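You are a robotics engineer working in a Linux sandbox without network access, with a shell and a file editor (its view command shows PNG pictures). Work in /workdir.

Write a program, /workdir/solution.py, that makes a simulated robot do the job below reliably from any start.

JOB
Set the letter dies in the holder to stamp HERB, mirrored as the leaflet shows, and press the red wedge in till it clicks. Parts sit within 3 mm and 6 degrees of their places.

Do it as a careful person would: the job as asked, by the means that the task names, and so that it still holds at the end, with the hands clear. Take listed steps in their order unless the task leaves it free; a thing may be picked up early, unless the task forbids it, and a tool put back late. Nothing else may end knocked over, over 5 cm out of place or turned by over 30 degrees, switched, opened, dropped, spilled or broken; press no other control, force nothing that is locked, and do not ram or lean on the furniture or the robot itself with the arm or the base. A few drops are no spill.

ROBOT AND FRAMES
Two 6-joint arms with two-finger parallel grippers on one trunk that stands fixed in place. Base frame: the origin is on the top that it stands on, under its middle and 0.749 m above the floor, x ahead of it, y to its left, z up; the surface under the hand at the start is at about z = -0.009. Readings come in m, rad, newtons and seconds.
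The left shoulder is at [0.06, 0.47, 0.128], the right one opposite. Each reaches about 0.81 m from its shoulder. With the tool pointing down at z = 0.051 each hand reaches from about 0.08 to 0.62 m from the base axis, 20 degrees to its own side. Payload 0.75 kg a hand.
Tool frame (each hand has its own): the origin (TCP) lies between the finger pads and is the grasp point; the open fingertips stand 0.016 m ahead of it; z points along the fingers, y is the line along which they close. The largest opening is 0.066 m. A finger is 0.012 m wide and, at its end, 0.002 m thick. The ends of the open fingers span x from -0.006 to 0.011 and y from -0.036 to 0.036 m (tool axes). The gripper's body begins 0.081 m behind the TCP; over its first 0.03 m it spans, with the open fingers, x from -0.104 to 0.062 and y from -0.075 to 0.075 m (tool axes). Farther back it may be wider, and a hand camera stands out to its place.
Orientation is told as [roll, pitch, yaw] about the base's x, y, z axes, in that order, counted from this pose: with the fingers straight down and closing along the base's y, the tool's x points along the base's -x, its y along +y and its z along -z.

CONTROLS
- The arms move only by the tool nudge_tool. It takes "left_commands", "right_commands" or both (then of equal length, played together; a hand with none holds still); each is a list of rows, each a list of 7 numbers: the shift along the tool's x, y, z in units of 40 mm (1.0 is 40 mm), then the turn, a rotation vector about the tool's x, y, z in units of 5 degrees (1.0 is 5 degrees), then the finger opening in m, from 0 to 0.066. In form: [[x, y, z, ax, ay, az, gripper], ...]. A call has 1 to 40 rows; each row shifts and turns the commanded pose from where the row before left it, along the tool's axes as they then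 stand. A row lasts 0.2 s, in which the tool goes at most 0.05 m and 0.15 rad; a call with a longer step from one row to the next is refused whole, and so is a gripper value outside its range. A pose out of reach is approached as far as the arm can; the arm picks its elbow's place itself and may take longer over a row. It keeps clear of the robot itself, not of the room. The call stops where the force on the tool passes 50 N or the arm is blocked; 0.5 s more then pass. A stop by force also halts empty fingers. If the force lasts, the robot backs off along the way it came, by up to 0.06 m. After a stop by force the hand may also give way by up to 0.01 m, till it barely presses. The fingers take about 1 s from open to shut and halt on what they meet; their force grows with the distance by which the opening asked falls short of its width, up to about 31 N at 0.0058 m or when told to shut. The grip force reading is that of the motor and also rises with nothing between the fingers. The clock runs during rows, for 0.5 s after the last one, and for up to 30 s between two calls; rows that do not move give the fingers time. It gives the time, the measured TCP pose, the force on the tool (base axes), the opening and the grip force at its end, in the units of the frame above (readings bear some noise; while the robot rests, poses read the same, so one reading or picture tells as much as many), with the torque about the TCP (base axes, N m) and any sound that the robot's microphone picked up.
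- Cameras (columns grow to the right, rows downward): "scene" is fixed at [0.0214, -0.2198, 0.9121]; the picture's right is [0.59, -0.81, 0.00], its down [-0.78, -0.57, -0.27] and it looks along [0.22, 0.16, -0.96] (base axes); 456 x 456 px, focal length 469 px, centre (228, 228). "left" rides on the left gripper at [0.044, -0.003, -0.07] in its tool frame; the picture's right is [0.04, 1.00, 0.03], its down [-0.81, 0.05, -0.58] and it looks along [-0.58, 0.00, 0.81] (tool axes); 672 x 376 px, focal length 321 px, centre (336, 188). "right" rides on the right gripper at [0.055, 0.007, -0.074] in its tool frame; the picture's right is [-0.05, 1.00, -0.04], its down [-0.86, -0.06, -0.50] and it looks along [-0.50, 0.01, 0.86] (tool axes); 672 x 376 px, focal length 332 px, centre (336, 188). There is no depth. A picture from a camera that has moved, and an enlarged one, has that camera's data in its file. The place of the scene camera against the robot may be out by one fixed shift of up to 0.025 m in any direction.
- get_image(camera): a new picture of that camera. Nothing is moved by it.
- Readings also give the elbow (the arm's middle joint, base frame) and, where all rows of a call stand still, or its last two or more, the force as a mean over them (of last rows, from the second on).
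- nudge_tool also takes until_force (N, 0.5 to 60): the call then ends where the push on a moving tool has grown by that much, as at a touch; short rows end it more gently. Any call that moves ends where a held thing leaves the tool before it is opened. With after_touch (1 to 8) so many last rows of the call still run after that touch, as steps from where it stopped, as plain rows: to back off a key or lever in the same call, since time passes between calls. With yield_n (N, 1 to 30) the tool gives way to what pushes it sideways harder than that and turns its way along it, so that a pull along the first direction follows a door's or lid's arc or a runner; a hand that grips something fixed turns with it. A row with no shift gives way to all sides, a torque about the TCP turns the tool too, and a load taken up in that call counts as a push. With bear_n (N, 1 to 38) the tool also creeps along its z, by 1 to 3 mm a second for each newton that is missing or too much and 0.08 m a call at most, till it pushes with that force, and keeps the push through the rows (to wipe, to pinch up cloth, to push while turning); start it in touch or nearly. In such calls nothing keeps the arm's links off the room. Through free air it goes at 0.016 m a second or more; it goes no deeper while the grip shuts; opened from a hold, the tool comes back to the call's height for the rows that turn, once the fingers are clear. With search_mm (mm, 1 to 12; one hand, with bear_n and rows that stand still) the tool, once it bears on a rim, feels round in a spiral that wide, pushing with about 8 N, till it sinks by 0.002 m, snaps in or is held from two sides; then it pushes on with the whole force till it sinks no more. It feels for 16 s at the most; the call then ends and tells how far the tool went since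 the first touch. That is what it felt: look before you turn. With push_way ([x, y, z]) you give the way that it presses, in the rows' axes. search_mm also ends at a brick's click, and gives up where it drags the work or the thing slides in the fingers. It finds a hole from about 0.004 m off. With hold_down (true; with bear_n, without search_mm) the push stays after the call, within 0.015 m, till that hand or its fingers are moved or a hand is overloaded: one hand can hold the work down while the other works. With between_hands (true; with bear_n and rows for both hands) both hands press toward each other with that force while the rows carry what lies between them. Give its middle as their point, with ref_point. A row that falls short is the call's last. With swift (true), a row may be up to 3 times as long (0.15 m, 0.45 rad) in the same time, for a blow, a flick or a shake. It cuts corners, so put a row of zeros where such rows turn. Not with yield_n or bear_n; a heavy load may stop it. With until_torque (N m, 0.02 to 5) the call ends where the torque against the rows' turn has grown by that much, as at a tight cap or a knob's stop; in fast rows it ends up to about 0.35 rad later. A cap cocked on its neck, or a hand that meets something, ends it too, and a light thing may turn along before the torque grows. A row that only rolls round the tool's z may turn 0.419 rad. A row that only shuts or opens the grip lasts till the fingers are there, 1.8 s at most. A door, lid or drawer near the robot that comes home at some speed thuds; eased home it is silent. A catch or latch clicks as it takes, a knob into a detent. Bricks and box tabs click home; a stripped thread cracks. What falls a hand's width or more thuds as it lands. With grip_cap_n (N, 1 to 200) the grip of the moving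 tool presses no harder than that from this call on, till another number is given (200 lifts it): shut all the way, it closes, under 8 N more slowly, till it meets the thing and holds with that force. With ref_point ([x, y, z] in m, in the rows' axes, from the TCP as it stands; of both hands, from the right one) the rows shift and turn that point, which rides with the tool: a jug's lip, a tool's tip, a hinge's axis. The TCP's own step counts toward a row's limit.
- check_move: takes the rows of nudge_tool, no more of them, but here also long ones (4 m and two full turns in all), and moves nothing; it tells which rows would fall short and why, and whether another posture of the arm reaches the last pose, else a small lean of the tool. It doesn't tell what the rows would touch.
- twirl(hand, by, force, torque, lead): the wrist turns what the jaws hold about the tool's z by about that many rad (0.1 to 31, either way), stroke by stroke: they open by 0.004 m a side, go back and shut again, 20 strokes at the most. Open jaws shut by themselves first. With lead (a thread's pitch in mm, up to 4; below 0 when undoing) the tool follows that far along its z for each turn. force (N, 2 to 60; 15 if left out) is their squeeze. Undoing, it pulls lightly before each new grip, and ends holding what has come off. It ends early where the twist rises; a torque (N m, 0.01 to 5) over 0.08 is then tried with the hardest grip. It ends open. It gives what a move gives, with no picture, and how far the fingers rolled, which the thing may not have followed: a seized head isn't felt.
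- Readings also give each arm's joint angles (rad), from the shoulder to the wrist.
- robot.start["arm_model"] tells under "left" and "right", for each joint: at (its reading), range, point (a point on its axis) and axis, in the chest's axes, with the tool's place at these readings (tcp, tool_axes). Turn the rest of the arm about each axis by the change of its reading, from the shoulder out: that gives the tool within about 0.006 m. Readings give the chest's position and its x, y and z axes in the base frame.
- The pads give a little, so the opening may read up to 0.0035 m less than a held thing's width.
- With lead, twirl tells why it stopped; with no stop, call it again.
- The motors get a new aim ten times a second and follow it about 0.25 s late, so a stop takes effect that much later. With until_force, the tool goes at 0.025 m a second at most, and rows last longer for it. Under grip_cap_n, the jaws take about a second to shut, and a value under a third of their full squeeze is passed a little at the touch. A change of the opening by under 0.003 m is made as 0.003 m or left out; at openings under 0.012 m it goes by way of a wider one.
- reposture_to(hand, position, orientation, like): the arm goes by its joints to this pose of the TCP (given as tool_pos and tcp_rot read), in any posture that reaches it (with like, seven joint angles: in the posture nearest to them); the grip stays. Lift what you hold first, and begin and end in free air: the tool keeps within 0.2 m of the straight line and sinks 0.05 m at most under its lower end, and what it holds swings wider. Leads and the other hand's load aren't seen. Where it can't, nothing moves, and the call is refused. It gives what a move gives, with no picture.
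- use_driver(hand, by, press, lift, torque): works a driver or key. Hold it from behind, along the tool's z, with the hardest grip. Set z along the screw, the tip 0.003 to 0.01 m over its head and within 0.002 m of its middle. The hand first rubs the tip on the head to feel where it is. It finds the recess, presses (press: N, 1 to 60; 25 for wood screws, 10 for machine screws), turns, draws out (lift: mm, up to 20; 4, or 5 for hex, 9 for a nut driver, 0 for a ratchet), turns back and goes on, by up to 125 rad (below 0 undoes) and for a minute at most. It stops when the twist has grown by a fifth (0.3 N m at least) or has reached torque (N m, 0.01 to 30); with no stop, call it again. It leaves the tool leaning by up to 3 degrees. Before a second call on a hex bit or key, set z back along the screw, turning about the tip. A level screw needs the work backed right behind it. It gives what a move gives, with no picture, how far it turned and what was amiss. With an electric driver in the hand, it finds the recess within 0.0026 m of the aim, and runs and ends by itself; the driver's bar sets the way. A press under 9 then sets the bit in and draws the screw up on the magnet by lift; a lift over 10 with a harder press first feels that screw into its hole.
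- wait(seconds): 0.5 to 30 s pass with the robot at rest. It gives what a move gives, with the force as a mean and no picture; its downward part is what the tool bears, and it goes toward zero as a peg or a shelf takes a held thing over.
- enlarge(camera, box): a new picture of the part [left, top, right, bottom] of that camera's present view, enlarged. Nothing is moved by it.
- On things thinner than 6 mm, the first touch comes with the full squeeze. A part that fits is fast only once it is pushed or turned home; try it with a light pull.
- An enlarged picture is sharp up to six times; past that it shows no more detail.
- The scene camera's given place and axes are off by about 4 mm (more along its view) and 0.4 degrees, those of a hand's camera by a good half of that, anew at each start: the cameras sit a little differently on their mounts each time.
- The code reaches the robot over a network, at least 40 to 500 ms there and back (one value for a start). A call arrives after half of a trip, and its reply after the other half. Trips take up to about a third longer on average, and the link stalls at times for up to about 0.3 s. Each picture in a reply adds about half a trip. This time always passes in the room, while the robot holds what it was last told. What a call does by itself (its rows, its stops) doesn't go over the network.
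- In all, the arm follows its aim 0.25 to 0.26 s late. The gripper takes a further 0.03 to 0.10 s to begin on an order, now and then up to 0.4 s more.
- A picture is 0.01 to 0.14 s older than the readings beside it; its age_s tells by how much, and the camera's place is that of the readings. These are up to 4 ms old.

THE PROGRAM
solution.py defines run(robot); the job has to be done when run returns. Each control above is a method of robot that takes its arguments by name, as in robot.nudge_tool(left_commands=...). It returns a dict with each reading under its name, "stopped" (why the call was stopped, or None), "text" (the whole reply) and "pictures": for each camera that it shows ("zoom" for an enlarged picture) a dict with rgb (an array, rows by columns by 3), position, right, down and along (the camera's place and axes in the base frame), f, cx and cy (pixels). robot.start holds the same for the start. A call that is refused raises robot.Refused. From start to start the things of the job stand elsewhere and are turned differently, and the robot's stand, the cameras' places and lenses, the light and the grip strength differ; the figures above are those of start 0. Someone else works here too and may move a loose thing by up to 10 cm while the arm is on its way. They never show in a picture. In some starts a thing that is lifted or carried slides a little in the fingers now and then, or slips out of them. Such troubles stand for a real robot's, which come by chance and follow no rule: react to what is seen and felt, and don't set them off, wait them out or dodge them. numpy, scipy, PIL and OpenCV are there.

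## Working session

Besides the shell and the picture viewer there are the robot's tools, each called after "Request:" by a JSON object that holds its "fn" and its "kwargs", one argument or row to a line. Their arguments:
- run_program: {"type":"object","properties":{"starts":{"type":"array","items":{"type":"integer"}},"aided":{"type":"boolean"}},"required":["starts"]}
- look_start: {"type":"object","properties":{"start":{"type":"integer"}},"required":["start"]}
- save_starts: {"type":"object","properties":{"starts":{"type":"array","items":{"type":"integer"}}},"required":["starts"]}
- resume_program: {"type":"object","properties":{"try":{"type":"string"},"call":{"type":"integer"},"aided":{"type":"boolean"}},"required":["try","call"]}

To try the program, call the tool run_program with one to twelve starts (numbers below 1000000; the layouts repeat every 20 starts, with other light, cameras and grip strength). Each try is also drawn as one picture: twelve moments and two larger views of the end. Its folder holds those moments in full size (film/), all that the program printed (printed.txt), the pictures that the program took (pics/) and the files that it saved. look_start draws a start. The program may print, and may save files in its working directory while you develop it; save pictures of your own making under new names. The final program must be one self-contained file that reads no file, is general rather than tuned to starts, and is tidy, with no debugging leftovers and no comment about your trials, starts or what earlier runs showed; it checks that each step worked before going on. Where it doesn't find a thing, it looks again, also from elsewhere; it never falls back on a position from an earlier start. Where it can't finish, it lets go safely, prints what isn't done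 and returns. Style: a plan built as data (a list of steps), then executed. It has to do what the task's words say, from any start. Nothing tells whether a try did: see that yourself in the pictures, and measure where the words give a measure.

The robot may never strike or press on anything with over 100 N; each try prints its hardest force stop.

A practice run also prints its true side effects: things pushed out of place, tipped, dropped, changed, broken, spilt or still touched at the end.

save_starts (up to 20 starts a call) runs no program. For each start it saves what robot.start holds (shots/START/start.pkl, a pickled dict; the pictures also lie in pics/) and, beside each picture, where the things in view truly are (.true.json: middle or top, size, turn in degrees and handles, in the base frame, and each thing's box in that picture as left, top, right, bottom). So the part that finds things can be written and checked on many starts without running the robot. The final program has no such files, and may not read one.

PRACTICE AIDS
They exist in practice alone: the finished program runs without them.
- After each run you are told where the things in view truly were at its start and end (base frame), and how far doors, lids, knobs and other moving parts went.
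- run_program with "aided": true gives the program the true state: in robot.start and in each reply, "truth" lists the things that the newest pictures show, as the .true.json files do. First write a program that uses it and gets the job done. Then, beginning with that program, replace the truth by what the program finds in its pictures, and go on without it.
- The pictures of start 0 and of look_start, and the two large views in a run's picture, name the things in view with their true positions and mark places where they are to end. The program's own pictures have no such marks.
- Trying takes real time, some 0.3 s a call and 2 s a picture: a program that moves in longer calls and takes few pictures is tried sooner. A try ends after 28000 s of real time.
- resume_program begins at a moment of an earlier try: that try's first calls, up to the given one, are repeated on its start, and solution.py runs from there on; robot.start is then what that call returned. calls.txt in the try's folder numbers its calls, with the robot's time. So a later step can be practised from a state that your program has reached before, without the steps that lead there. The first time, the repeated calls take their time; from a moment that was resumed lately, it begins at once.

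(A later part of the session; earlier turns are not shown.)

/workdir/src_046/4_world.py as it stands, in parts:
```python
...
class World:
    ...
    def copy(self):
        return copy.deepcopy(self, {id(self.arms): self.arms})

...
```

Request:
{"fn": "run_program", "kwargs": {
  "starts": [23001,334022,45043,556064,67085,778106,89127,990148,24169,135190]
}}

```text
start 23001: the program ran to its end; ended at 395 s after 228 calls; force stops 0; side effects: none; picture: runs/046_start23001/film.png
truly, at the start (base frame, m): letter b die middle [0.282, 0.154, 0.006], turned -93.0 degrees; letter r die middle [0.459, -0.047, 0.006], turned 162.0 degrees; letter e die middle [0.379, -0.171, 0.006], turned -81.0 degrees; letter h die middle [0.168, 0.001, 0.006], turned -169.0 degrees; locking wedge middle [0.414, 0.085, -0.001], turned -132.0 degrees; letter a die middle [0.339, 0.191, 0.007], turned -56.0 degrees; letter s die middle [0.373, 0.256, 0.006], turned 117.0 degrees; herb soap bar middle [0.454, 0.298, 0.01], turned -106.0 degrees; die holder middle [0.332, -0.02, 0.005], turned -105.0 degrees; letter l die middle [0.311, -0.249, 0.006], turned -108.0 degrees; leaflet middle [0.639, -0.077, 0.128], turned -90.0 degrees
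truly, at the end (base frame, m): letter b die middle [0.343, 0.019, 0.021], turned -104.0 degrees; letter r die middle [0.339, 0.002, 0.021], turned -104.0 degrees; letter e die middle [0.334, -0.015, 0.021], turned -104.0 degrees; letter h die middle [0.33, -0.032, 0.021], turned -104.0 degrees; locking wedge middle [0.325, -0.049, 0.019], turned -104.0 degrees; letter l die middle [0.311, -0.249, 0.006], turned -108.0 degrees; letter s die middle [0.373, 0.256, 0.006], turned 117.0 degrees; herb soap bar middle [0.454, 0.298, 0.01], turned -106.0 degrees; letter a die middle [0.339, 0.191, 0.007], turned -56.0 degrees

start 334022: the program ran to its end; ended at 471 s after 244 calls; force stops 0; side effects: none; picture: runs/046_start334022/film.png
truly, at the start (base frame, m): letter b die middle [0.279, 0.038, 0.004], turned 26.0 degrees; letter r die middle [0.274, -0.253, 0.004], turned 34.0 degrees; letter e die middle [0.108, -0.107, 0.004], turned 38.0 degrees; letter h die middle [0.177, -0.261, 0.004], turned 17.0 degrees; locking wedge middle [0.204, -0.363, -0.003], turned -9.0 degrees; letter a die middle [0.266, 0.099, 0.004], turned -93.0 degrees; letter s die middle [0.392, 0.047, 0.005], turned 46.0 degrees; die holder middle [0.316, -0.116, 0.003], turned -120.0 degrees; herb soap bar middle [0.477, 0.186, 0.008], turned -49.0 degrees; leaflet middle [0.541, -0.213, 0.123], turned -87.0 degrees; letter l die middle [0.173, -0.317, 0.004], turned -88.0 degrees
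truly, at the end (base frame, m): letter b die middle [0.333, -0.087, 0.018], turned -120.0 degrees; letter r die middle [0.324, -0.101, 0.018], turned -120.0 degrees; letter e die middle [0.316, -0.116, 0.018], turned -120.0 degrees; letter h die middle [0.308, -0.131, 0.018], turned 60.0 degrees; locking wedge middle [0.299, -0.146, 0.017], turned 60.0 degrees; letter l die middle [0.173, -0.317, 0.004], turned -88.0 degrees; leaflet middle [0.541, -0.213, 0.123], turned -87.0 degrees; herb soap bar middle [0.477, 0.186, 0.008], turned -49.0 degrees; die holder middle [0.316, -0.115, 0.003], turned -120.0 degrees; letter a die middle [0.266, 0.099, 0.004], turned -93.0 degrees

start 45043: the program ran to its end; ended at 443 s after 239 calls; force stops 0; side effects: none; picture: runs/046_start45043/film.png
truly, at the start (base frame, m): letter b die middle [0.23, -0.141, 0.007], turned -152.0 degrees; letter r die middle [0.166, 0.123, 0.007], turned 57.0 degrees; letter e die middle [0.283, -0.133, 0.007], turned 101.0 degrees; letter h die middle [0.136, -0.047, 0.007], turned 32.0 degrees; locking wedge middle [0.2, 0.023, 0.0], turned 13.0 degrees; die holder middle [0.31, 0.001, 0.007], turned -82.0 degrees; leaflet middle [0.487, -0.058, 0.128], turned -85.0 degrees; letter l die middle [0.238, -0.292, 0.006], turned -131.0 degrees; letter a die middle [0.228, 0.216, 0.008], turned -93.0 degrees; letter s die middle [0.278, 0.257, 0.007], turned 102.0 degrees; herb soap bar middle [0.411, 0.385, 0.012], turned -15.0 degrees
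truly, at the end (base frame, m): letter b die middle [0.305, 0.037, 0.023], turned -81.0 degrees; letter r die middle [0.307, 0.019, 0.023], turned -81.0 degrees; letter e die middle [0.311, 0.001, 0.023], turned -81.0 degrees; letter h die middle [0.313, -0.017, 0.023], turned -81.0 degrees; locking wedge middle [0.316, -0.036, 0.021], turned -82.0 degrees; herb soap bar middle [0.411, 0.385, 0.012], turned -15.0 degrees; letter l die middle [0.238, -0.292, 0.006], turned -131.0 degrees; letter s die middle [0.278, 0.257, 0.007], turned 102.0 degrees; letter a die middle [0.228, 0.216, 0.008], turned -93.0 degrees
Trouble: R is not where it should be

start 556064: the program ran to its end; ended at 500 s after 259 calls; force stops 0; side effects: none; picture: runs/046_start556064/film.png
truly, at the start (base frame, m): letter b die middle [0.375, -0.024, 0.004], turned 1.0 degrees; letter r die middle [0.269, -0.216, 0.004], turned -92.0 degrees; letter e die middle [0.365, 0.086, 0.004], turned -9.0 degrees; letter h die middle [0.287, 0.133, 0.004], turned 82.0 degrees; locking wedge middle [0.138, -0.091, -0.003], turned -53.0 degrees; letter s die middle [0.379, 0.156, 0.006], turned 49.0 degrees; letter a die middle [0.299, 0.216, 0.004], turned -71.0 degrees; die holder middle [0.268, -0.103, 0.004], turned -51.0 degrees; leaflet middle [0.537, -0.04, 0.128], turned -98.0 degrees; letter l die middle [0.208, -0.311, 0.003], turned -140.0 degrees; herb soap bar middle [0.482, 0.312, 0.008], turned -82.0 degrees
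truly, at the end (base frame, m): letter b die middle [0.246, -0.076, 0.02], turned -51.0 degrees; letter r die middle [0.257, -0.09, 0.02], turned -51.0 degrees; letter e die middle [0.268, -0.104, 0.02], turned -51.0 degrees; letter h die middle [0.279, -0.118, 0.02], turned 129.0 degrees; locking wedge middle [0.291, -0.132, 0.018], turned -51.0 degrees; letter l die middle [0.208, -0.311, 0.003], turned -140.0 degrees; herb soap bar middle [0.482, 0.312, 0.008], turned -82.0 degrees; letter a die middle [0.299, 0.216, 0.004], turned -71.0 degrees; letter s die middle [0.379, 0.156, 0.006], turned 49.0 degrees; die holder middle [0.268, -0.103, 0.004], turned -51.0 degrees
Trouble: E is not where it should be

start 67085: the program ran to its end; ended at 454 s after 223 calls; force stops 0; side effects: none; picture: runs/046_start67085/film.png
truly, at the start (base frame, m): letter b die middle [0.323, 0.08, 0.011], turned 152.0 degrees; letter r die middle [0.303, -0.16, 0.011], turned -59.0 degrees; letter e die middle [0.246, -0.115, 0.011], turned 54.0 degrees; letter h die middle [0.115, -0.116, 0.011], turned -79.0 degrees; locking wedge middle [0.391, -0.155, 0.004], turned 115.0 degrees; die holder middle [0.24, 0.054, 0.011], turned -67.0 degrees; leaflet middle [0.569, -0.002, 0.12], turned -90.0 degrees; letter s die middle [0.276, 0.209, 0.011], turned 88.0 degrees; letter a die middle [0.204, 0.186, 0.011], turned -91.0 degrees; letter l die middle [0.32, -0.213, 0.011], turned -99.0 degrees; herb soap bar middle [0.399, 0.411, 0.015], turned -21.0 degrees
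truly, at the end (base frame, m): letter b die middle [0.226, 0.087, 0.027], turned -67.0 degrees; letter r die middle [0.233, 0.07, 0.027], turned -67.0 degrees; letter e die middle [0.24, 0.053, 0.027], turned -67.0 degrees; letter h die middle [0.248, 0.036, 0.027], turned 113.0 degrees; locking wedge middle [0.255, 0.018, 0.026], turned -67.0 degrees; herb soap bar middle [0.399, 0.411, 0.015], turned -21.0 degrees; letter l die middle [0.32, -0.213, 0.011], turned -99.0 degrees; letter s die middle [0.276, 0.209, 0.011], turned 88.0 degrees; letter a die middle [0.204, 0.186, 0.011], turned -91.0 degrees
Trouble: the right arm stopped: stopped in row 9 (right hand): the held thing left the tool; the commanded pose is now the measured one

start 778106: the program ran to its end; ended at 359 s after 197 calls; force stops 0; side effects: none; picture: runs/046_start778106/film.png
truly, at the start (base frame, m): letter b die middle [0.347, -0.069, 0.008], turned 47.0 degrees; letter r die middle [0.322, 0.015, 0.008], turned -137.0 degrees; letter e die middle [0.181, 0.118, 0.008], turned -175.0 degrees; letter h die middle [0.375, 0.067, 0.008], turned 141.0 degrees; locking wedge middle [0.306, -0.245, 0.0], turned 177.0 degrees; leaflet middle [0.533, 0.041, 0.133], turned -75.0 degrees; die holder middle [0.251, -0.013, 0.007], turned -79.0 degrees; letter l die middle [0.228, -0.263, 0.007], turned -69.0 degrees; letter s die middle [0.318, 0.233, 0.006], turned 108.0 degrees; letter a die middle [0.19, 0.208, 0.006], turned -51.0 degrees; herb soap bar middle [0.351, 0.314, 0.012], turned -40.0 degrees
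truly, at the end (base frame, m): letter b die middle [0.245, 0.022, 0.023], turned -79.0 degrees; letter r die middle [0.248, 0.004, 0.023], turned -78.0 degrees; letter e die middle [0.252, -0.014, 0.023], turned -78.0 degrees; letter h die middle [0.255, -0.032, 0.023], turned 102.0 degrees; locking wedge middle [0.259, -0.051, 0.022], turned -79.0 degrees; letter l die middle [0.228, -0.263, 0.007], turned -69.0 degrees; letter s die middle [0.318, 0.233, 0.006], turned 108.0 degrees; letter a die middle [0.19, 0.208, 0.006], turned -51.0 degrees

start 89127: the program ran to its end; ended at 464 s after 243 calls; force stops 0; side effects: none; picture: runs/046_start89127/film.png
truly, at the start (base frame, m): letter b die middle [0.087, -0.072, 0.011], turned -94.0 degrees; letter r die middle [0.205, -0.06, 0.011], turned 146.0 degrees; letter e die middle [0.466, 0.024, 0.011], turned -105.0 degrees; letter h die middle [0.187, 0.088, 0.011], turned 71.0 degrees; locking wedge middle [0.307, 0.037, 0.004], turned -177.0 degrees; letter a die middle [0.254, 0.163, 0.01], turned -140.0 degrees; letter s die middle [0.418, 0.193, 0.011], turned 107.0 degrees; die holder middle [0.359, -0.082, 0.011], turned -83.0 degrees; letter l die middle [0.37, -0.27, 0.011], turned -79.0 degrees; herb soap bar middle [0.471, 0.332, 0.015], turned -122.0 degrees; leaflet middle [0.623, -0.11, 0.133], turned -81.0 degrees
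truly, at the end (base frame, m): letter b die middle [0.355, -0.047, 0.026], turned -82.0 degrees; letter r die middle [0.357, -0.065, 0.026], turned -82.0 degrees; letter e die middle [0.36, -0.082, 0.026], turned -82.0 degrees; letter h die middle [0.362, -0.1, 0.026], turned 98.0 degrees; locking wedge middle [0.365, -0.118, 0.025], turned -82.0 degrees; letter l die middle [0.37, -0.27, 0.011], turned -79.0 degrees; herb soap bar middle [0.471, 0.332, 0.015], turned -122.0 degrees; letter s die middle [0.418, 0.193, 0.011], turned 107.0 degrees; letter a die middle [0.254, 0.163, 0.01], turned -140.0 degrees

start 990148: the program ran to its end; ended at 455 s after 230 calls; force stops 0; side effects: none; picture: runs/046_start990148/film.png
truly, at the start (base frame, m): letter b die middle [0.186, 0.057, 0.011], turned 121.0 degrees; letter r die middle [0.082, -0.244, 0.011], turned 41.0 degrees; letter e die middle [0.339, -0.104, 0.011], turned 18.0 degrees; letter h die middle [0.157, -0.115, 0.011], turned 52.0 degrees; locking wedge middle [0.235, 0.057, 0.004], turned 75.0 degrees; letter s die middle [0.32, 0.049, 0.012], turned 70.0 degrees; leaflet middle [0.504, -0.259, 0.13], turned -103.0 degrees; letter l die middle [0.223, -0.323, 0.011], turned -136.0 degrees; letter a die middle [0.251, 0.173, 0.011], turned -42.0 degrees; herb soap bar middle [0.442, 0.201, 0.015], turned -81.0 degrees; die holder middle [0.254, -0.121, 0.011], turned -90.0 degrees
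truly, at the end (base frame, m): letter b die middle [0.255, -0.085, 0.026], turned -89.0 degrees; letter r die middle [0.255, -0.102, 0.026], turned -89.0 degrees; letter e die middle [0.256, -0.119, 0.026], turned -89.0 degrees; letter h die middle [0.256, -0.136, 0.026], turned -89.0 degrees; locking wedge middle [0.256, -0.153, 0.024], turned -88.0 degrees; leaflet middle [0.504, -0.259, 0.13], turned -103.0 degrees; letter a die middle [0.251, 0.173, 0.011], turned -42.0 degrees; herb soap bar middle [0.442, 0.201, 0.015], turned -81.0 degrees; die holder middle [0.256, -0.118, 0.011], turned -89.0 degrees
Trouble: wedge is not where it should be

start 24169: the program ran to its end; ended at 466 s after 251 calls; force stops 0; side effects: none; picture: runs/046_start24169/film.png
truly, at the start (base frame, m): letter b die middle [0.167, -0.007, 0.01], turned -101.0 degrees; letter r die middle [0.339, 0.123, 0.01], turned -144.0 degrees; letter e die middle [0.268, 0.143, 0.01], turned -131.0 degrees; letter h die middle [0.408, -0.07, 0.01], turned -97.0 degrees; locking wedge middle [0.313, -0.112, 0.003], turned 135.0 degrees; letter s die middle [0.37, 0.183, 0.01], turned 121.0 degrees; letter l die middle [0.297, -0.255, 0.01], turned -85.0 degrees; die holder middle [0.283, -0.007, 0.009], turned -86.0 degrees; letter a die middle [0.223, 0.249, 0.008], turned -109.0 degrees; herb soap bar middle [0.469, 0.304, 0.014], turned -109.0 degrees; leaflet middle [0.621, 0.01, 0.137], turned -86.0 degrees
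truly, at the end (base frame, m): letter b die middle [0.281, 0.029, 0.026], turned -86.0 degrees; letter r die middle [0.282, 0.01, 0.026], turned -86.0 degrees; letter e die middle [0.284, -0.008, 0.026], turned -86.0 degrees; locking wedge middle [0.286, -0.046, 0.024], turned -86.0 degrees; letter l die middle [0.297, -0.255, 0.01], turned -85.0 degrees; letter a die middle [0.223, 0.249, 0.008], turned -109.0 degrees; herb soap bar middle [0.469, 0.304, 0.014], turned -109.0 degrees; letter s die middle [0.37, 0.183, 0.01], turned 121.0 degrees
Trouble: B is not where it should be

start 135190: the program ran to its end; ended at 339 s after 195 calls; force stops 0; side effects: none; picture: runs/046_start135190/film.png
truly, at the start (base frame, m): letter b die middle [0.318, 0.019, 0.004], turned -172.0 degrees; letter r die middle [0.353, -0.127, 0.004], turned -52.0 degrees; letter e die middle [0.122, -0.036, 0.004], turned -15.0 degrees; letter h die middle [0.219, -0.197, 0.004], turned -99.0 degrees; locking wedge middle [0.309, -0.244, -0.003], turned -32.0 degrees; die holder middle [0.262, -0.084, 0.003], turned -111.0 degrees; letter a die middle [0.229, 0.185, 0.003], turned -90.0 degrees; letter s die middle [0.29, 0.21, 0.003], turned 121.0 degrees; leaflet middle [0.562, -0.024, 0.117], turned -88.0 degrees; herb soap bar middle [0.407, 0.23, 0.007], turned -92.0 degrees; letter l die middle [0.164, -0.314, 0.005], turned -101.0 degrees
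truly, at the end (base frame, m): letter b die middle [0.274, -0.053, 0.018], turned -111.0 degrees; letter r die middle [0.267, -0.069, 0.018], turned -111.0 degrees; letter e die middle [0.262, -0.085, 0.018], turned -111.0 degrees; letter h die middle [0.256, -0.1, 0.018], turned -111.0 degrees; locking wedge middle [0.25, -0.117, 0.017], turned -111.0 degrees; letter l die middle [0.164, -0.314, 0.005], turned -101.0 degrees; letter s die middle [0.29, 0.21, 0.003], turned 121.0 degrees; herb soap bar middle [0.407, 0.23, 0.007], turned -92.0 degrees; letter a die middle [0.229, 0.185, 0.003], turned -90.0 degrees; die holder middle [0.262, -0.084, 0.003], turned -111.0 degrees
```

Request:
{"fn": "run_program", "kwargs": {
  "starts": [246211,57232,368253,79274,480295,91316,602337,13358,724379,35400]
}}

```text
start 246211: the program ran to its end; ended at 574 s after 266 calls; force stops 0; side effects: none; picture: runs/047_start246211/film.png
truly, at the start (base frame, m): letter b die middle [0.138, 0.155, 0.007], turned -179.0 degrees; letter r die middle [0.283, -0.342, 0.007], turned 78.0 degrees; letter e die middle [0.198, -0.115, 0.007], turned -102.0 degrees; letter h die middle [0.103, 0.05, 0.007], turned -124.0 degrees; locking wedge middle [0.191, -0.002, 0.0], turned 17.0 degrees; die holder middle [0.281, -0.026, 0.006], turned -102.0 degrees; letter s die middle [0.272, 0.253, 0.008], turned 83.0 degrees; leaflet middle [0.482, -0.124, 0.13], turned -89.0 degrees; letter l die middle [0.317, -0.226, 0.008], turned -61.0 degrees; letter a die middle [0.168, 0.236, 0.007], turned -124.0 degrees; herb soap bar middle [0.439, 0.322, 0.011], turned -25.0 degrees
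truly, at the end (base frame, m): letter b die middle [0.287, 0.008, 0.022], turned -102.0 degrees; letter r die middle [0.284, -0.009, 0.022], turned -102.0 degrees; letter e die middle [0.28, -0.026, 0.022], turned -102.0 degrees; letter h die middle [0.276, -0.043, 0.022], turned -102.0 degrees; locking wedge middle [0.272, -0.06, 0.02], turned 78.0 degrees; herb soap bar middle [0.439, 0.322, 0.011], turned -25.0 degrees; letter s die middle [0.272, 0.253, 0.008], turned 83.0 degrees; letter l die middle [0.317, -0.226, 0.008], turned -61.0 degrees; letter a die middle [0.168, 0.236, 0.007], turned -124.0 degrees; leaflet middle [0.482, -0.124, 0.13], turned -89.0 degrees
Trouble: B is not where it should be

start 57232: the program ran to its end; ended at 313 s after 189 calls; force stops 0; side effects: none; picture: runs/047_start57232/film.png
truly, at the start (base frame, m): letter b die middle [0.118, 0.007, 0.01], turned 145.0 degrees; letter r die middle [0.272, 0.015, 0.01], turned 93.0 degrees; letter e die middle [0.15, -0.132, 0.01], turned 94.0 degrees; letter h die middle [0.409, -0.027, 0.01], turned 116.0 degrees; locking wedge middle [0.45, -0.086, 0.004], turned -49.0 degrees; letter a die middle [0.298, 0.129, 0.01], turned -68.0 degrees; letter s die middle [0.375, 0.149, 0.011], turned 128.0 degrees; die holder middle [0.333, -0.095, 0.01], turned -87.0 degrees; letter l die middle [0.35, -0.338, 0.012], turned -45.0 degrees; herb soap bar middle [0.434, 0.309, 0.014], turned -26.0 degrees; leaflet middle [0.638, -0.129, 0.129], turned -72.0 degrees
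truly, at the end (base frame, m): letter b die middle [0.331, -0.061, 0.025], turned -86.0 degrees; letter r die middle [0.332, -0.078, 0.025], turned -86.0 degrees; letter e die middle [0.332, -0.095, 0.025], turned -86.0 degrees; letter h die middle [0.334, -0.112, 0.025], turned 94.0 degrees; locking wedge middle [0.335, -0.129, 0.024], turned -86.0 degrees; letter l die middle [0.35, -0.338, 0.012], turned -45.0 degrees; letter s die middle [0.375, 0.149, 0.011], turned 128.0 degrees; letter a die middle [0.298, 0.129, 0.01], turned -68.0 degrees; die holder middle [0.333, -0.094, 0.01], turned -86.0 degrees

start 368253: the program ran to its end; ended at 507 s after 292 calls; force stops 0; side effects: none; picture: runs/047_start368253/film.png
truly, at the start (base frame, m): letter b die middle [0.1, 0.106, 0.005], turned -166.0 degrees; letter r die middle [0.333, 0.083, 0.005], turned -70.0 degrees; letter e die middle [0.427, -0.082, 0.005], turned -95.0 degrees; letter h die middle [0.37, -0.183, 0.005], turned -92.0 degrees; locking wedge middle [0.129, -0.13, -0.002], turned 135.0 degrees; letter l die middle [0.254, -0.293, 0.005], turned -82.0 degrees; letter a die middle [0.289, 0.128, 0.006], turned -96.0 degrees; letter s die middle [0.388, 0.172, 0.005], turned 116.0 degrees; die holder middle [0.317, -0.067, 0.005], turned -127.0 degrees; herb soap bar middle [0.465, 0.298, 0.009], turned -67.0 degrees; leaflet middle [0.638, -0.112, 0.116], turned -98.0 degrees
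truly, at the end (base frame, m): letter b die middle [0.337, -0.041, 0.019], turned -127.0 degrees; letter r die middle [0.326, -0.054, 0.019], turned -127.0 degrees; letter e die middle [0.317, -0.068, 0.019], turned -127.0 degrees; letter h die middle [0.307, -0.081, 0.019], turned -127.0 degrees; locking wedge middle [0.296, -0.095, 0.018], turned -126.0 degrees; letter l die middle [0.254, -0.293, 0.005], turned -82.0 degrees; herb soap bar middle [0.465, 0.298, 0.009], turned -67.0 degrees; letter s die middle [0.388, 0.172, 0.005], turned 116.0 degrees; letter a die middle [0.289, 0.128, 0.006], turned -96.0 degrees
Trouble: B doesn't enter the holder

start 79274: the program ran to its end; ended at 418 s after 232 calls; force stops 0; side effects: none; picture: runs/047_start79274/film.png
truly, at the start (base frame, m): letter b die middle [0.091, -0.062, 0.01], turned 1.0 degrees; letter r die middle [0.304, -0.213, 0.01], turned -147.0 degrees; letter e die middle [0.143, 0.157, 0.01], turned 112.0 degrees; letter h die middle [0.17, 0.038, 0.01], turned 172.0 degrees; locking wedge middle [0.358, -0.285, 0.004], turned 44.0 degrees; die holder middle [0.279, -0.074, 0.01], turned -58.0 degrees; leaflet middle [0.525, -0.065, 0.137], turned -95.0 degrees; letter s die middle [0.276, 0.216, 0.011], turned 143.0 degrees; letter a die middle [0.167, 0.228, 0.012], turned -76.0 degrees; letter l die middle [0.198, -0.191, 0.011], turned -142.0 degrees; herb soap bar middle [0.469, 0.31, 0.014], turned -106.0 degrees
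truly, at the end (base frame, m): letter b die middle [0.262, -0.046, 0.025], turned -59.0 degrees; letter r die middle [0.271, -0.061, 0.025], turned -59.0 degrees; letter e die middle [0.279, -0.075, 0.025], turned -59.0 degrees; letter h die middle [0.288, -0.089, 0.025], turned 121.0 degrees; locking wedge middle [0.298, -0.104, 0.023], turned -59.0 degrees; herb soap bar middle [0.469, 0.31, 0.014], turned -106.0 degrees; letter s die middle [0.276, 0.216, 0.011], turned 143.0 degrees; letter a die middle [0.167, 0.228, 0.012], turned -76.0 degrees; letter l die middle [0.198, -0.191, 0.011], turned -142.0 degrees

start 480295: the program ran to its end; ended at 400 s after 203 calls; force stops 0; side effects: none; picture: runs/047_start480295/film.png
truly, at the start (base frame, m): letter b die middle [0.255, 0.086, 0.005], turned 139.0 degrees; letter r die middle [0.298, -0.074, 0.005], turned -150.0 degrees; letter e die middle [0.177, -0.188, 0.005], turned 111.0 degrees; letter h die middle [0.327, -0.009, 0.005], turned -20.0 degrees; locking wedge middle [0.093, -0.26, -0.002], turned 5.0 degrees; die holder middle [0.212, -0.048, 0.005], turned -98.0 degrees; leaflet middle [0.493, -0.052, 0.122], turned -102.0 degrees; letter s die middle [0.367, 0.157, 0.005], turned 22.0 degrees; letter a die middle [0.212, 0.222, 0.006], turned -105.0 degrees; letter l die middle [0.199, -0.238, 0.007], turned -68.0 degrees; herb soap bar middle [0.51, 0.235, 0.009], turned -120.0 degrees
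truly, at the end (base frame, m): letter b die middle [0.219, -0.009, 0.019], turned -98.0 degrees; letter r die middle [0.217, -0.026, 0.019], turned -98.0 degrees; letter e die middle [0.214, -0.042, 0.019], turned -98.0 degrees; letter h die middle [0.212, -0.059, 0.019], turned -98.0 degrees; locking wedge middle [0.21, -0.076, 0.018], turned -98.0 degrees; letter l die middle [0.199, -0.238, 0.007], turned -68.0 degrees; letter a die middle [0.212, 0.222, 0.006], turned -105.0 degrees; letter s die middle [0.367, 0.157, 0.005], turned 22.0 degrees; herb soap bar middle [0.51, 0.235, 0.009], turned -120.0 degrees

start 91316: the program ran to its end; ended at 362 s after 213 calls; force stops 0; side effects: none; picture: runs/047_start91316/film.png
truly, at the start (base frame, m): letter b die middle [0.448, -0.117, 0.01], turned -43.0 degrees; letter r die middle [0.142, -0.117, 0.01], turned 127.0 degrees; letter e die middle [0.263, -0.231, 0.01], turned -4.0 degrees; letter h die middle [0.344, -0.073, 0.01], turned -66.0 degrees; locking wedge middle [0.423, -0.257, 0.003], turned -170.0 degrees; die holder middle [0.272, -0.068, 0.009], turned -99.0 degrees; letter a die middle [0.295, 0.104, 0.01], turned -143.0 degrees; letter s die middle [0.404, 0.131, 0.011], turned 67.0 degrees; letter l die middle [0.229, -0.305, 0.01], turned -60.0 degrees; leaflet middle [0.585, -0.168, 0.132], turned -97.0 degrees; herb soap bar middle [0.531, 0.279, 0.014], turned -99.0 degrees
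truly, at the end (base frame, m): letter b die middle [0.278, -0.034, 0.025], turned -98.0 degrees; letter r die middle [0.275, -0.051, 0.025], turned -98.0 degrees; letter e die middle [0.272, -0.068, 0.025], turned -98.0 degrees; letter h die middle [0.27, -0.085, 0.025], turned -98.0 degrees; locking wedge middle [0.268, -0.103, 0.023], turned -99.0 degrees; letter l die middle [0.229, -0.305, 0.01], turned -60.0 degrees; letter s die middle [0.404, 0.131, 0.011], turned 67.0 degrees; letter a die middle [0.295, 0.104, 0.01], turned -143.0 degrees; leaflet middle [0.585, -0.168, 0.132], turned -97.0 degrees
Trouble: B is not where it should be

start 602337: the program ran to its end; ended at 446 s after 195 calls; force stops 0; side effects: none; picture: runs/047_start602337/film.png
truly, at the start (base frame, m): letter b die middle [0.355, 0.027, 0.006], turned 3.0 degrees; letter r die middle [0.094, 0.217, 0.006], turned 172.0 degrees; letter e die middle [0.409, 0.17, 0.006], turned 21.0 degrees; letter h die middle [0.171, 0.039, 0.006], turned 0.0 degrees; locking wedge middle [0.328, -0.091, -0.001], turned -119.0 degrees; die holder middle [0.286, 0.027, 0.006], turned -88.0 degrees; leaflet middle [0.568, 0.004, 0.115], turned -89.0 degrees; letter l die middle [0.258, -0.256, 0.006], turned -40.0 degrees; letter s die middle [0.388, 0.239, 0.005], turned 115.0 degrees; letter a die middle [0.223, 0.313, 0.005], turned -142.0 degrees; herb soap bar middle [0.452, 0.31, 0.011], turned -138.0 degrees
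truly, at the end (base frame, m): letter b die middle [0.284, 0.063, 0.022], turned -88.0 degrees; letter r die middle [0.285, 0.044, 0.022], turned -88.0 degrees; letter e die middle [0.286, 0.026, 0.022], turned -88.0 degrees; letter h die middle [0.286, 0.007, 0.022], turned -88.0 degrees; locking wedge middle [0.287, -0.013, 0.021], turned -88.0 degrees; letter a die middle [0.223, 0.313, 0.005], turned -142.0 degrees; letter l die middle [0.258, -0.256, 0.006], turned -40.0 degrees; herb soap bar middle [0.452, 0.31, 0.011], turned -138.0 degrees; letter s die middle [0.388, 0.239, 0.005], turned 115.0 degrees

start 13358: the program ran to its end; ended at 406 s after 216 calls; force stops 0; side effects: none; picture: runs/047_start13358/film.png
truly, at the start (base frame, m): letter b die middle [0.435, 0.074, 0.008], turned -83.0 degrees; letter r die middle [0.302, -0.127, 0.008], turned -108.0 degrees; letter e die middle [0.258, 0.194, 0.008], turned 55.0 degrees; letter h die middle [0.33, 0.183, 0.008], turned -111.0 degrees; locking wedge middle [0.417, -0.209, 0.001], turned 18.0 degrees; die holder middle [0.335, 0.053, 0.008], turned -92.0 degrees; letter a die middle [0.273, 0.24, 0.009], turned -133.0 degrees; letter l die middle [0.352, -0.215, 0.009], turned -56.0 degrees; letter s die middle [0.373, 0.316, 0.009], turned 81.0 degrees; leaflet middle [0.607, -0.036, 0.131], turned -84.0 degrees; herb soap bar middle [0.44, 0.436, 0.012], turned -134.0 degrees
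truly, at the end (base frame, m): letter b die middle [0.336, 0.088, 0.024], turned -92.0 degrees; letter r die middle [0.336, 0.07, 0.024], turned -92.0 degrees; letter e die middle [0.336, 0.052, 0.024], turned -92.0 degrees; letter h die middle [0.335, 0.034, 0.024], turned -92.0 degrees; locking wedge middle [0.334, 0.016, 0.022], turned -92.0 degrees; herb soap bar middle [0.44, 0.436, 0.012], turned -134.0 degrees; letter s die middle [0.373, 0.316, 0.009], turned 81.0 degrees; letter l die middle [0.352, -0.215, 0.009], turned -56.0 degrees

start 724379: the program ran to its end; ended at 480 s after 249 calls; force stops 0; side effects: none; picture: runs/047_start724379/film.png
truly, at the start (base frame, m): letter b die middle [0.41, 0.102, 0.01], turned -136.0 degrees; letter r die middle [0.41, -0.043, 0.01], turned -46.0 degrees; letter e die middle [0.235, 0.124, 0.01], turned 77.0 degrees; letter h die middle [0.163, -0.082, 0.01], turned -164.0 degrees; locking wedge middle [0.386, -0.013, 0.004], turned -127.0 degrees; letter a die middle [0.25, 0.175, 0.011], turned -148.0 degrees; letter s die middle [0.402, 0.196, 0.011], turned 128.0 degrees; die holder middle [0.281, -0.047, 0.01], turned -84.0 degrees; letter l die middle [0.223, -0.187, 0.011], turned -50.0 degrees; leaflet middle [0.596, -0.032, 0.141], turned -102.0 degrees; herb soap bar middle [0.545, 0.295, 0.014], turned -98.0 degrees
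truly, at the end (base frame, m): letter b die middle [0.278, -0.011, 0.024], turned -83.0 degrees; letter r die middle [0.28, -0.027, 0.024], turned -83.0 degrees; letter e die middle [0.282, -0.043, 0.024], turned -83.0 degrees; letter h die middle [0.285, -0.06, 0.024], turned 97.0 degrees; locking wedge middle [0.286, -0.077, 0.023], turned -83.0 degrees; letter l die middle [0.223, -0.187, 0.011], turned -50.0 degrees; letter a die middle [0.25, 0.175, 0.011], turned -148.0 degrees; letter s die middle [0.402, 0.196, 0.011], turned 128.0 degrees; herb soap bar middle [0.545, 0.295, 0.014], turned -98.0 degrees
Trouble: B is not where it should be
Trouble: the fingers missed wedge

start 35400: the program ran to its end; ended at 466 s after 255 calls; force stops 0; side effects: none; picture: runs/047_start35400/film.png
truly, at the start (base frame, m): letter b die middle [0.391, -0.002, 0.004], turned 110.0 degrees; letter r die middle [0.343, -0.083, 0.004], turned -47.0 degrees; letter e die middle [0.17, -0.24, 0.004], turned 66.0 degrees; letter h die middle [0.282, 0.045, 0.004], turned 161.0 degrees; locking wedge middle [0.365, -0.189, -0.002], turned -29.0 degrees; die holder middle [0.272, -0.072, 0.004], turned -89.0 degrees; letter a die middle [0.24, 0.08, 0.005], turned -71.0 degrees; letter l die middle [0.278, -0.303, 0.005], turned -108.0 degrees; letter s die middle [0.374, 0.114, 0.006], turned 35.0 degrees; leaflet middle [0.583, -0.142, 0.13], turned -97.0 degrees; herb soap bar middle [0.468, 0.234, 0.008], turned -91.0 degrees
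truly, at the end (base frame, m): letter b die middle [0.274, -0.03, 0.018], turned -88.0 degrees; letter r die middle [0.274, -0.047, 0.018], turned -88.0 degrees; letter e die middle [0.275, -0.063, 0.018], turned -88.0 degrees; letter h die middle [0.275, -0.08, 0.018], turned -88.0 degrees; locking wedge middle [0.276, -0.097, 0.017], turned -88.0 degrees; letter l die middle [0.278, -0.303, 0.005], turned -108.0 degrees; herb soap bar middle [0.468, 0.234, 0.008], turned -91.0 degrees; letter s die middle [0.374, 0.114, 0.006], turned 35.0 degrees; letter a die middle [0.24, 0.08, 0.005], turned -71.0 degrees
```

```bash
cd /workdir && cat > dev/ends.py <<'E'
import glob,cv2,numpy as np,sys
ims=[]
for d in sorted(sum((glob.glob(f'/workdir/runs/{r}_*') for r in sys.argv[1:]),[])):
    f=sorted(glob.glob(d+'/pics/*.png'))[-1];im=cv2.imread(f)[70:330,186:486].copy()
    cv2.putText(im,d.split('start')[-1],(4,16),0,0.55,(255,255,255),2);ims.append(im)
while len(ims)%5: ims.append(ims[0]*0)
cv2.imwrite('/workdir/pics/ends.png',np.vstack([np.hstack(ims[i:i+5]) for i in range(0,len(ims),5)]))
E
python dev/ends.py 046 047
```

```text
(no output)
```

View /workdir/pics/ends.png

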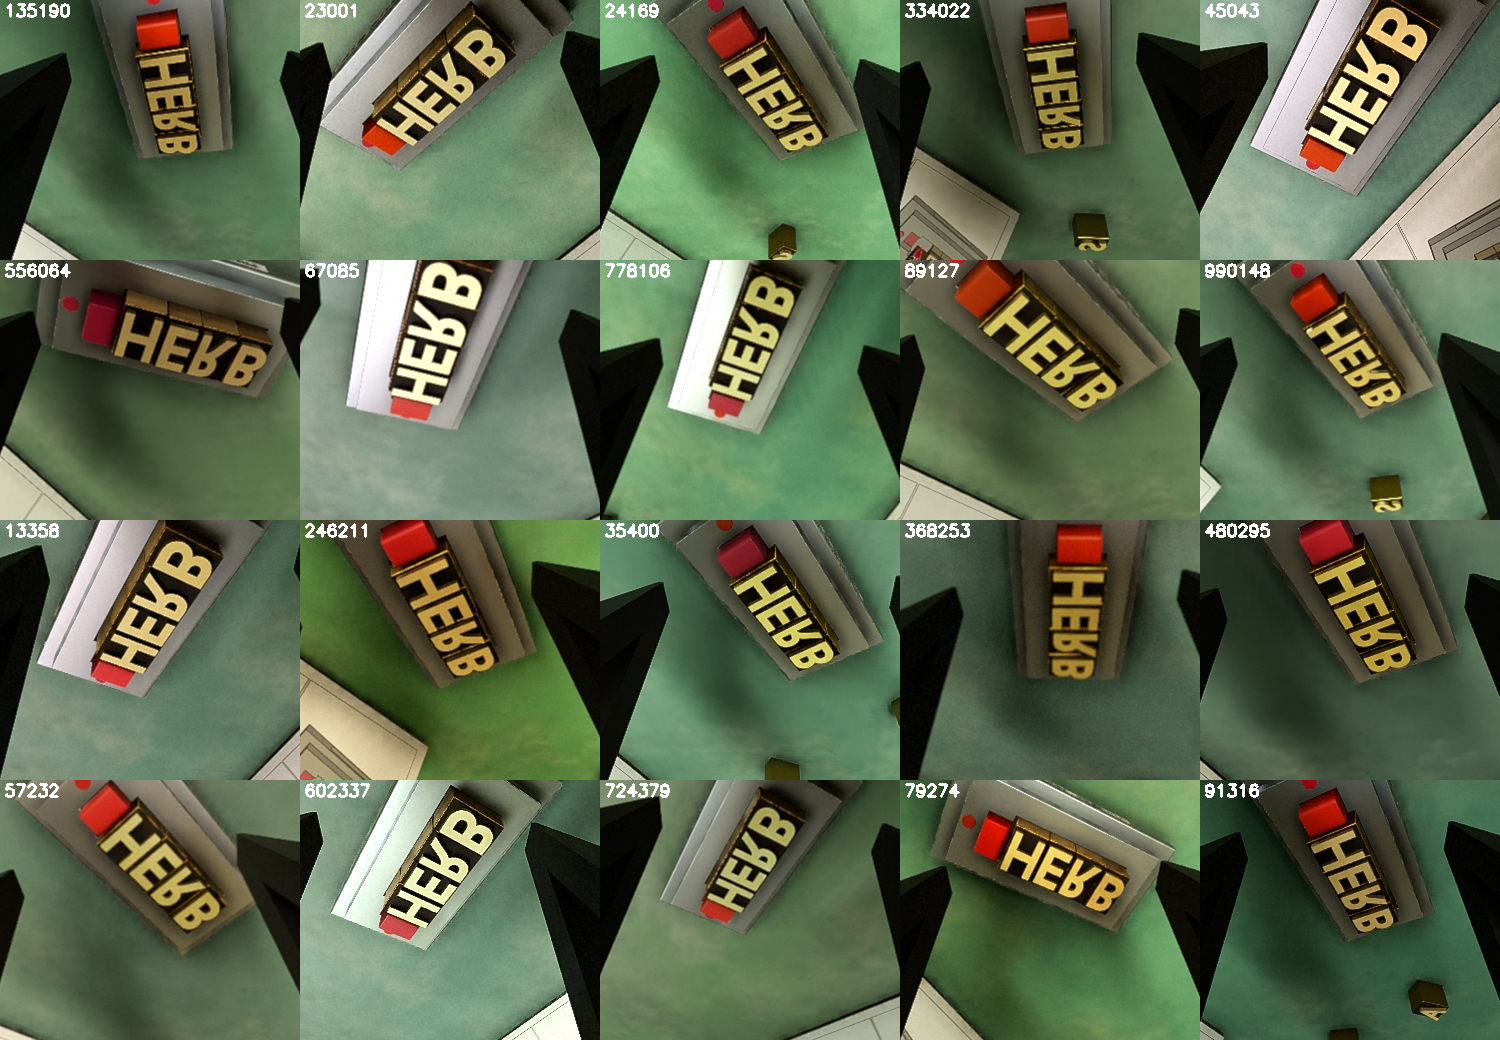

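```bash
cd /workdir && cmp solution.py runs/047_start35400/solution.py && cmp solution.py runs/046_start23001/solution.py && echo "identical to the tested file"; cat runs/04[67]_*/printed.txt | cut -c1-100 | sort | uniq -c; grep -c -i -E "truth|pickle|open\(" solution.py
```

```text
identical to the tested file
      1 Trouble: B doesn't enter the holder
      4 Trouble: B is not where it should be
      1 Trouble: E is not where it should be
      1 Trouble: R is not where it should be
      1 Trouble: the fingers missed wedge
      1 Trouble: the right arm stopped: stopped in row 9 (right hand): the held thing left the tool; the com
      1 Trouble: wedge is not where it should be
0
```

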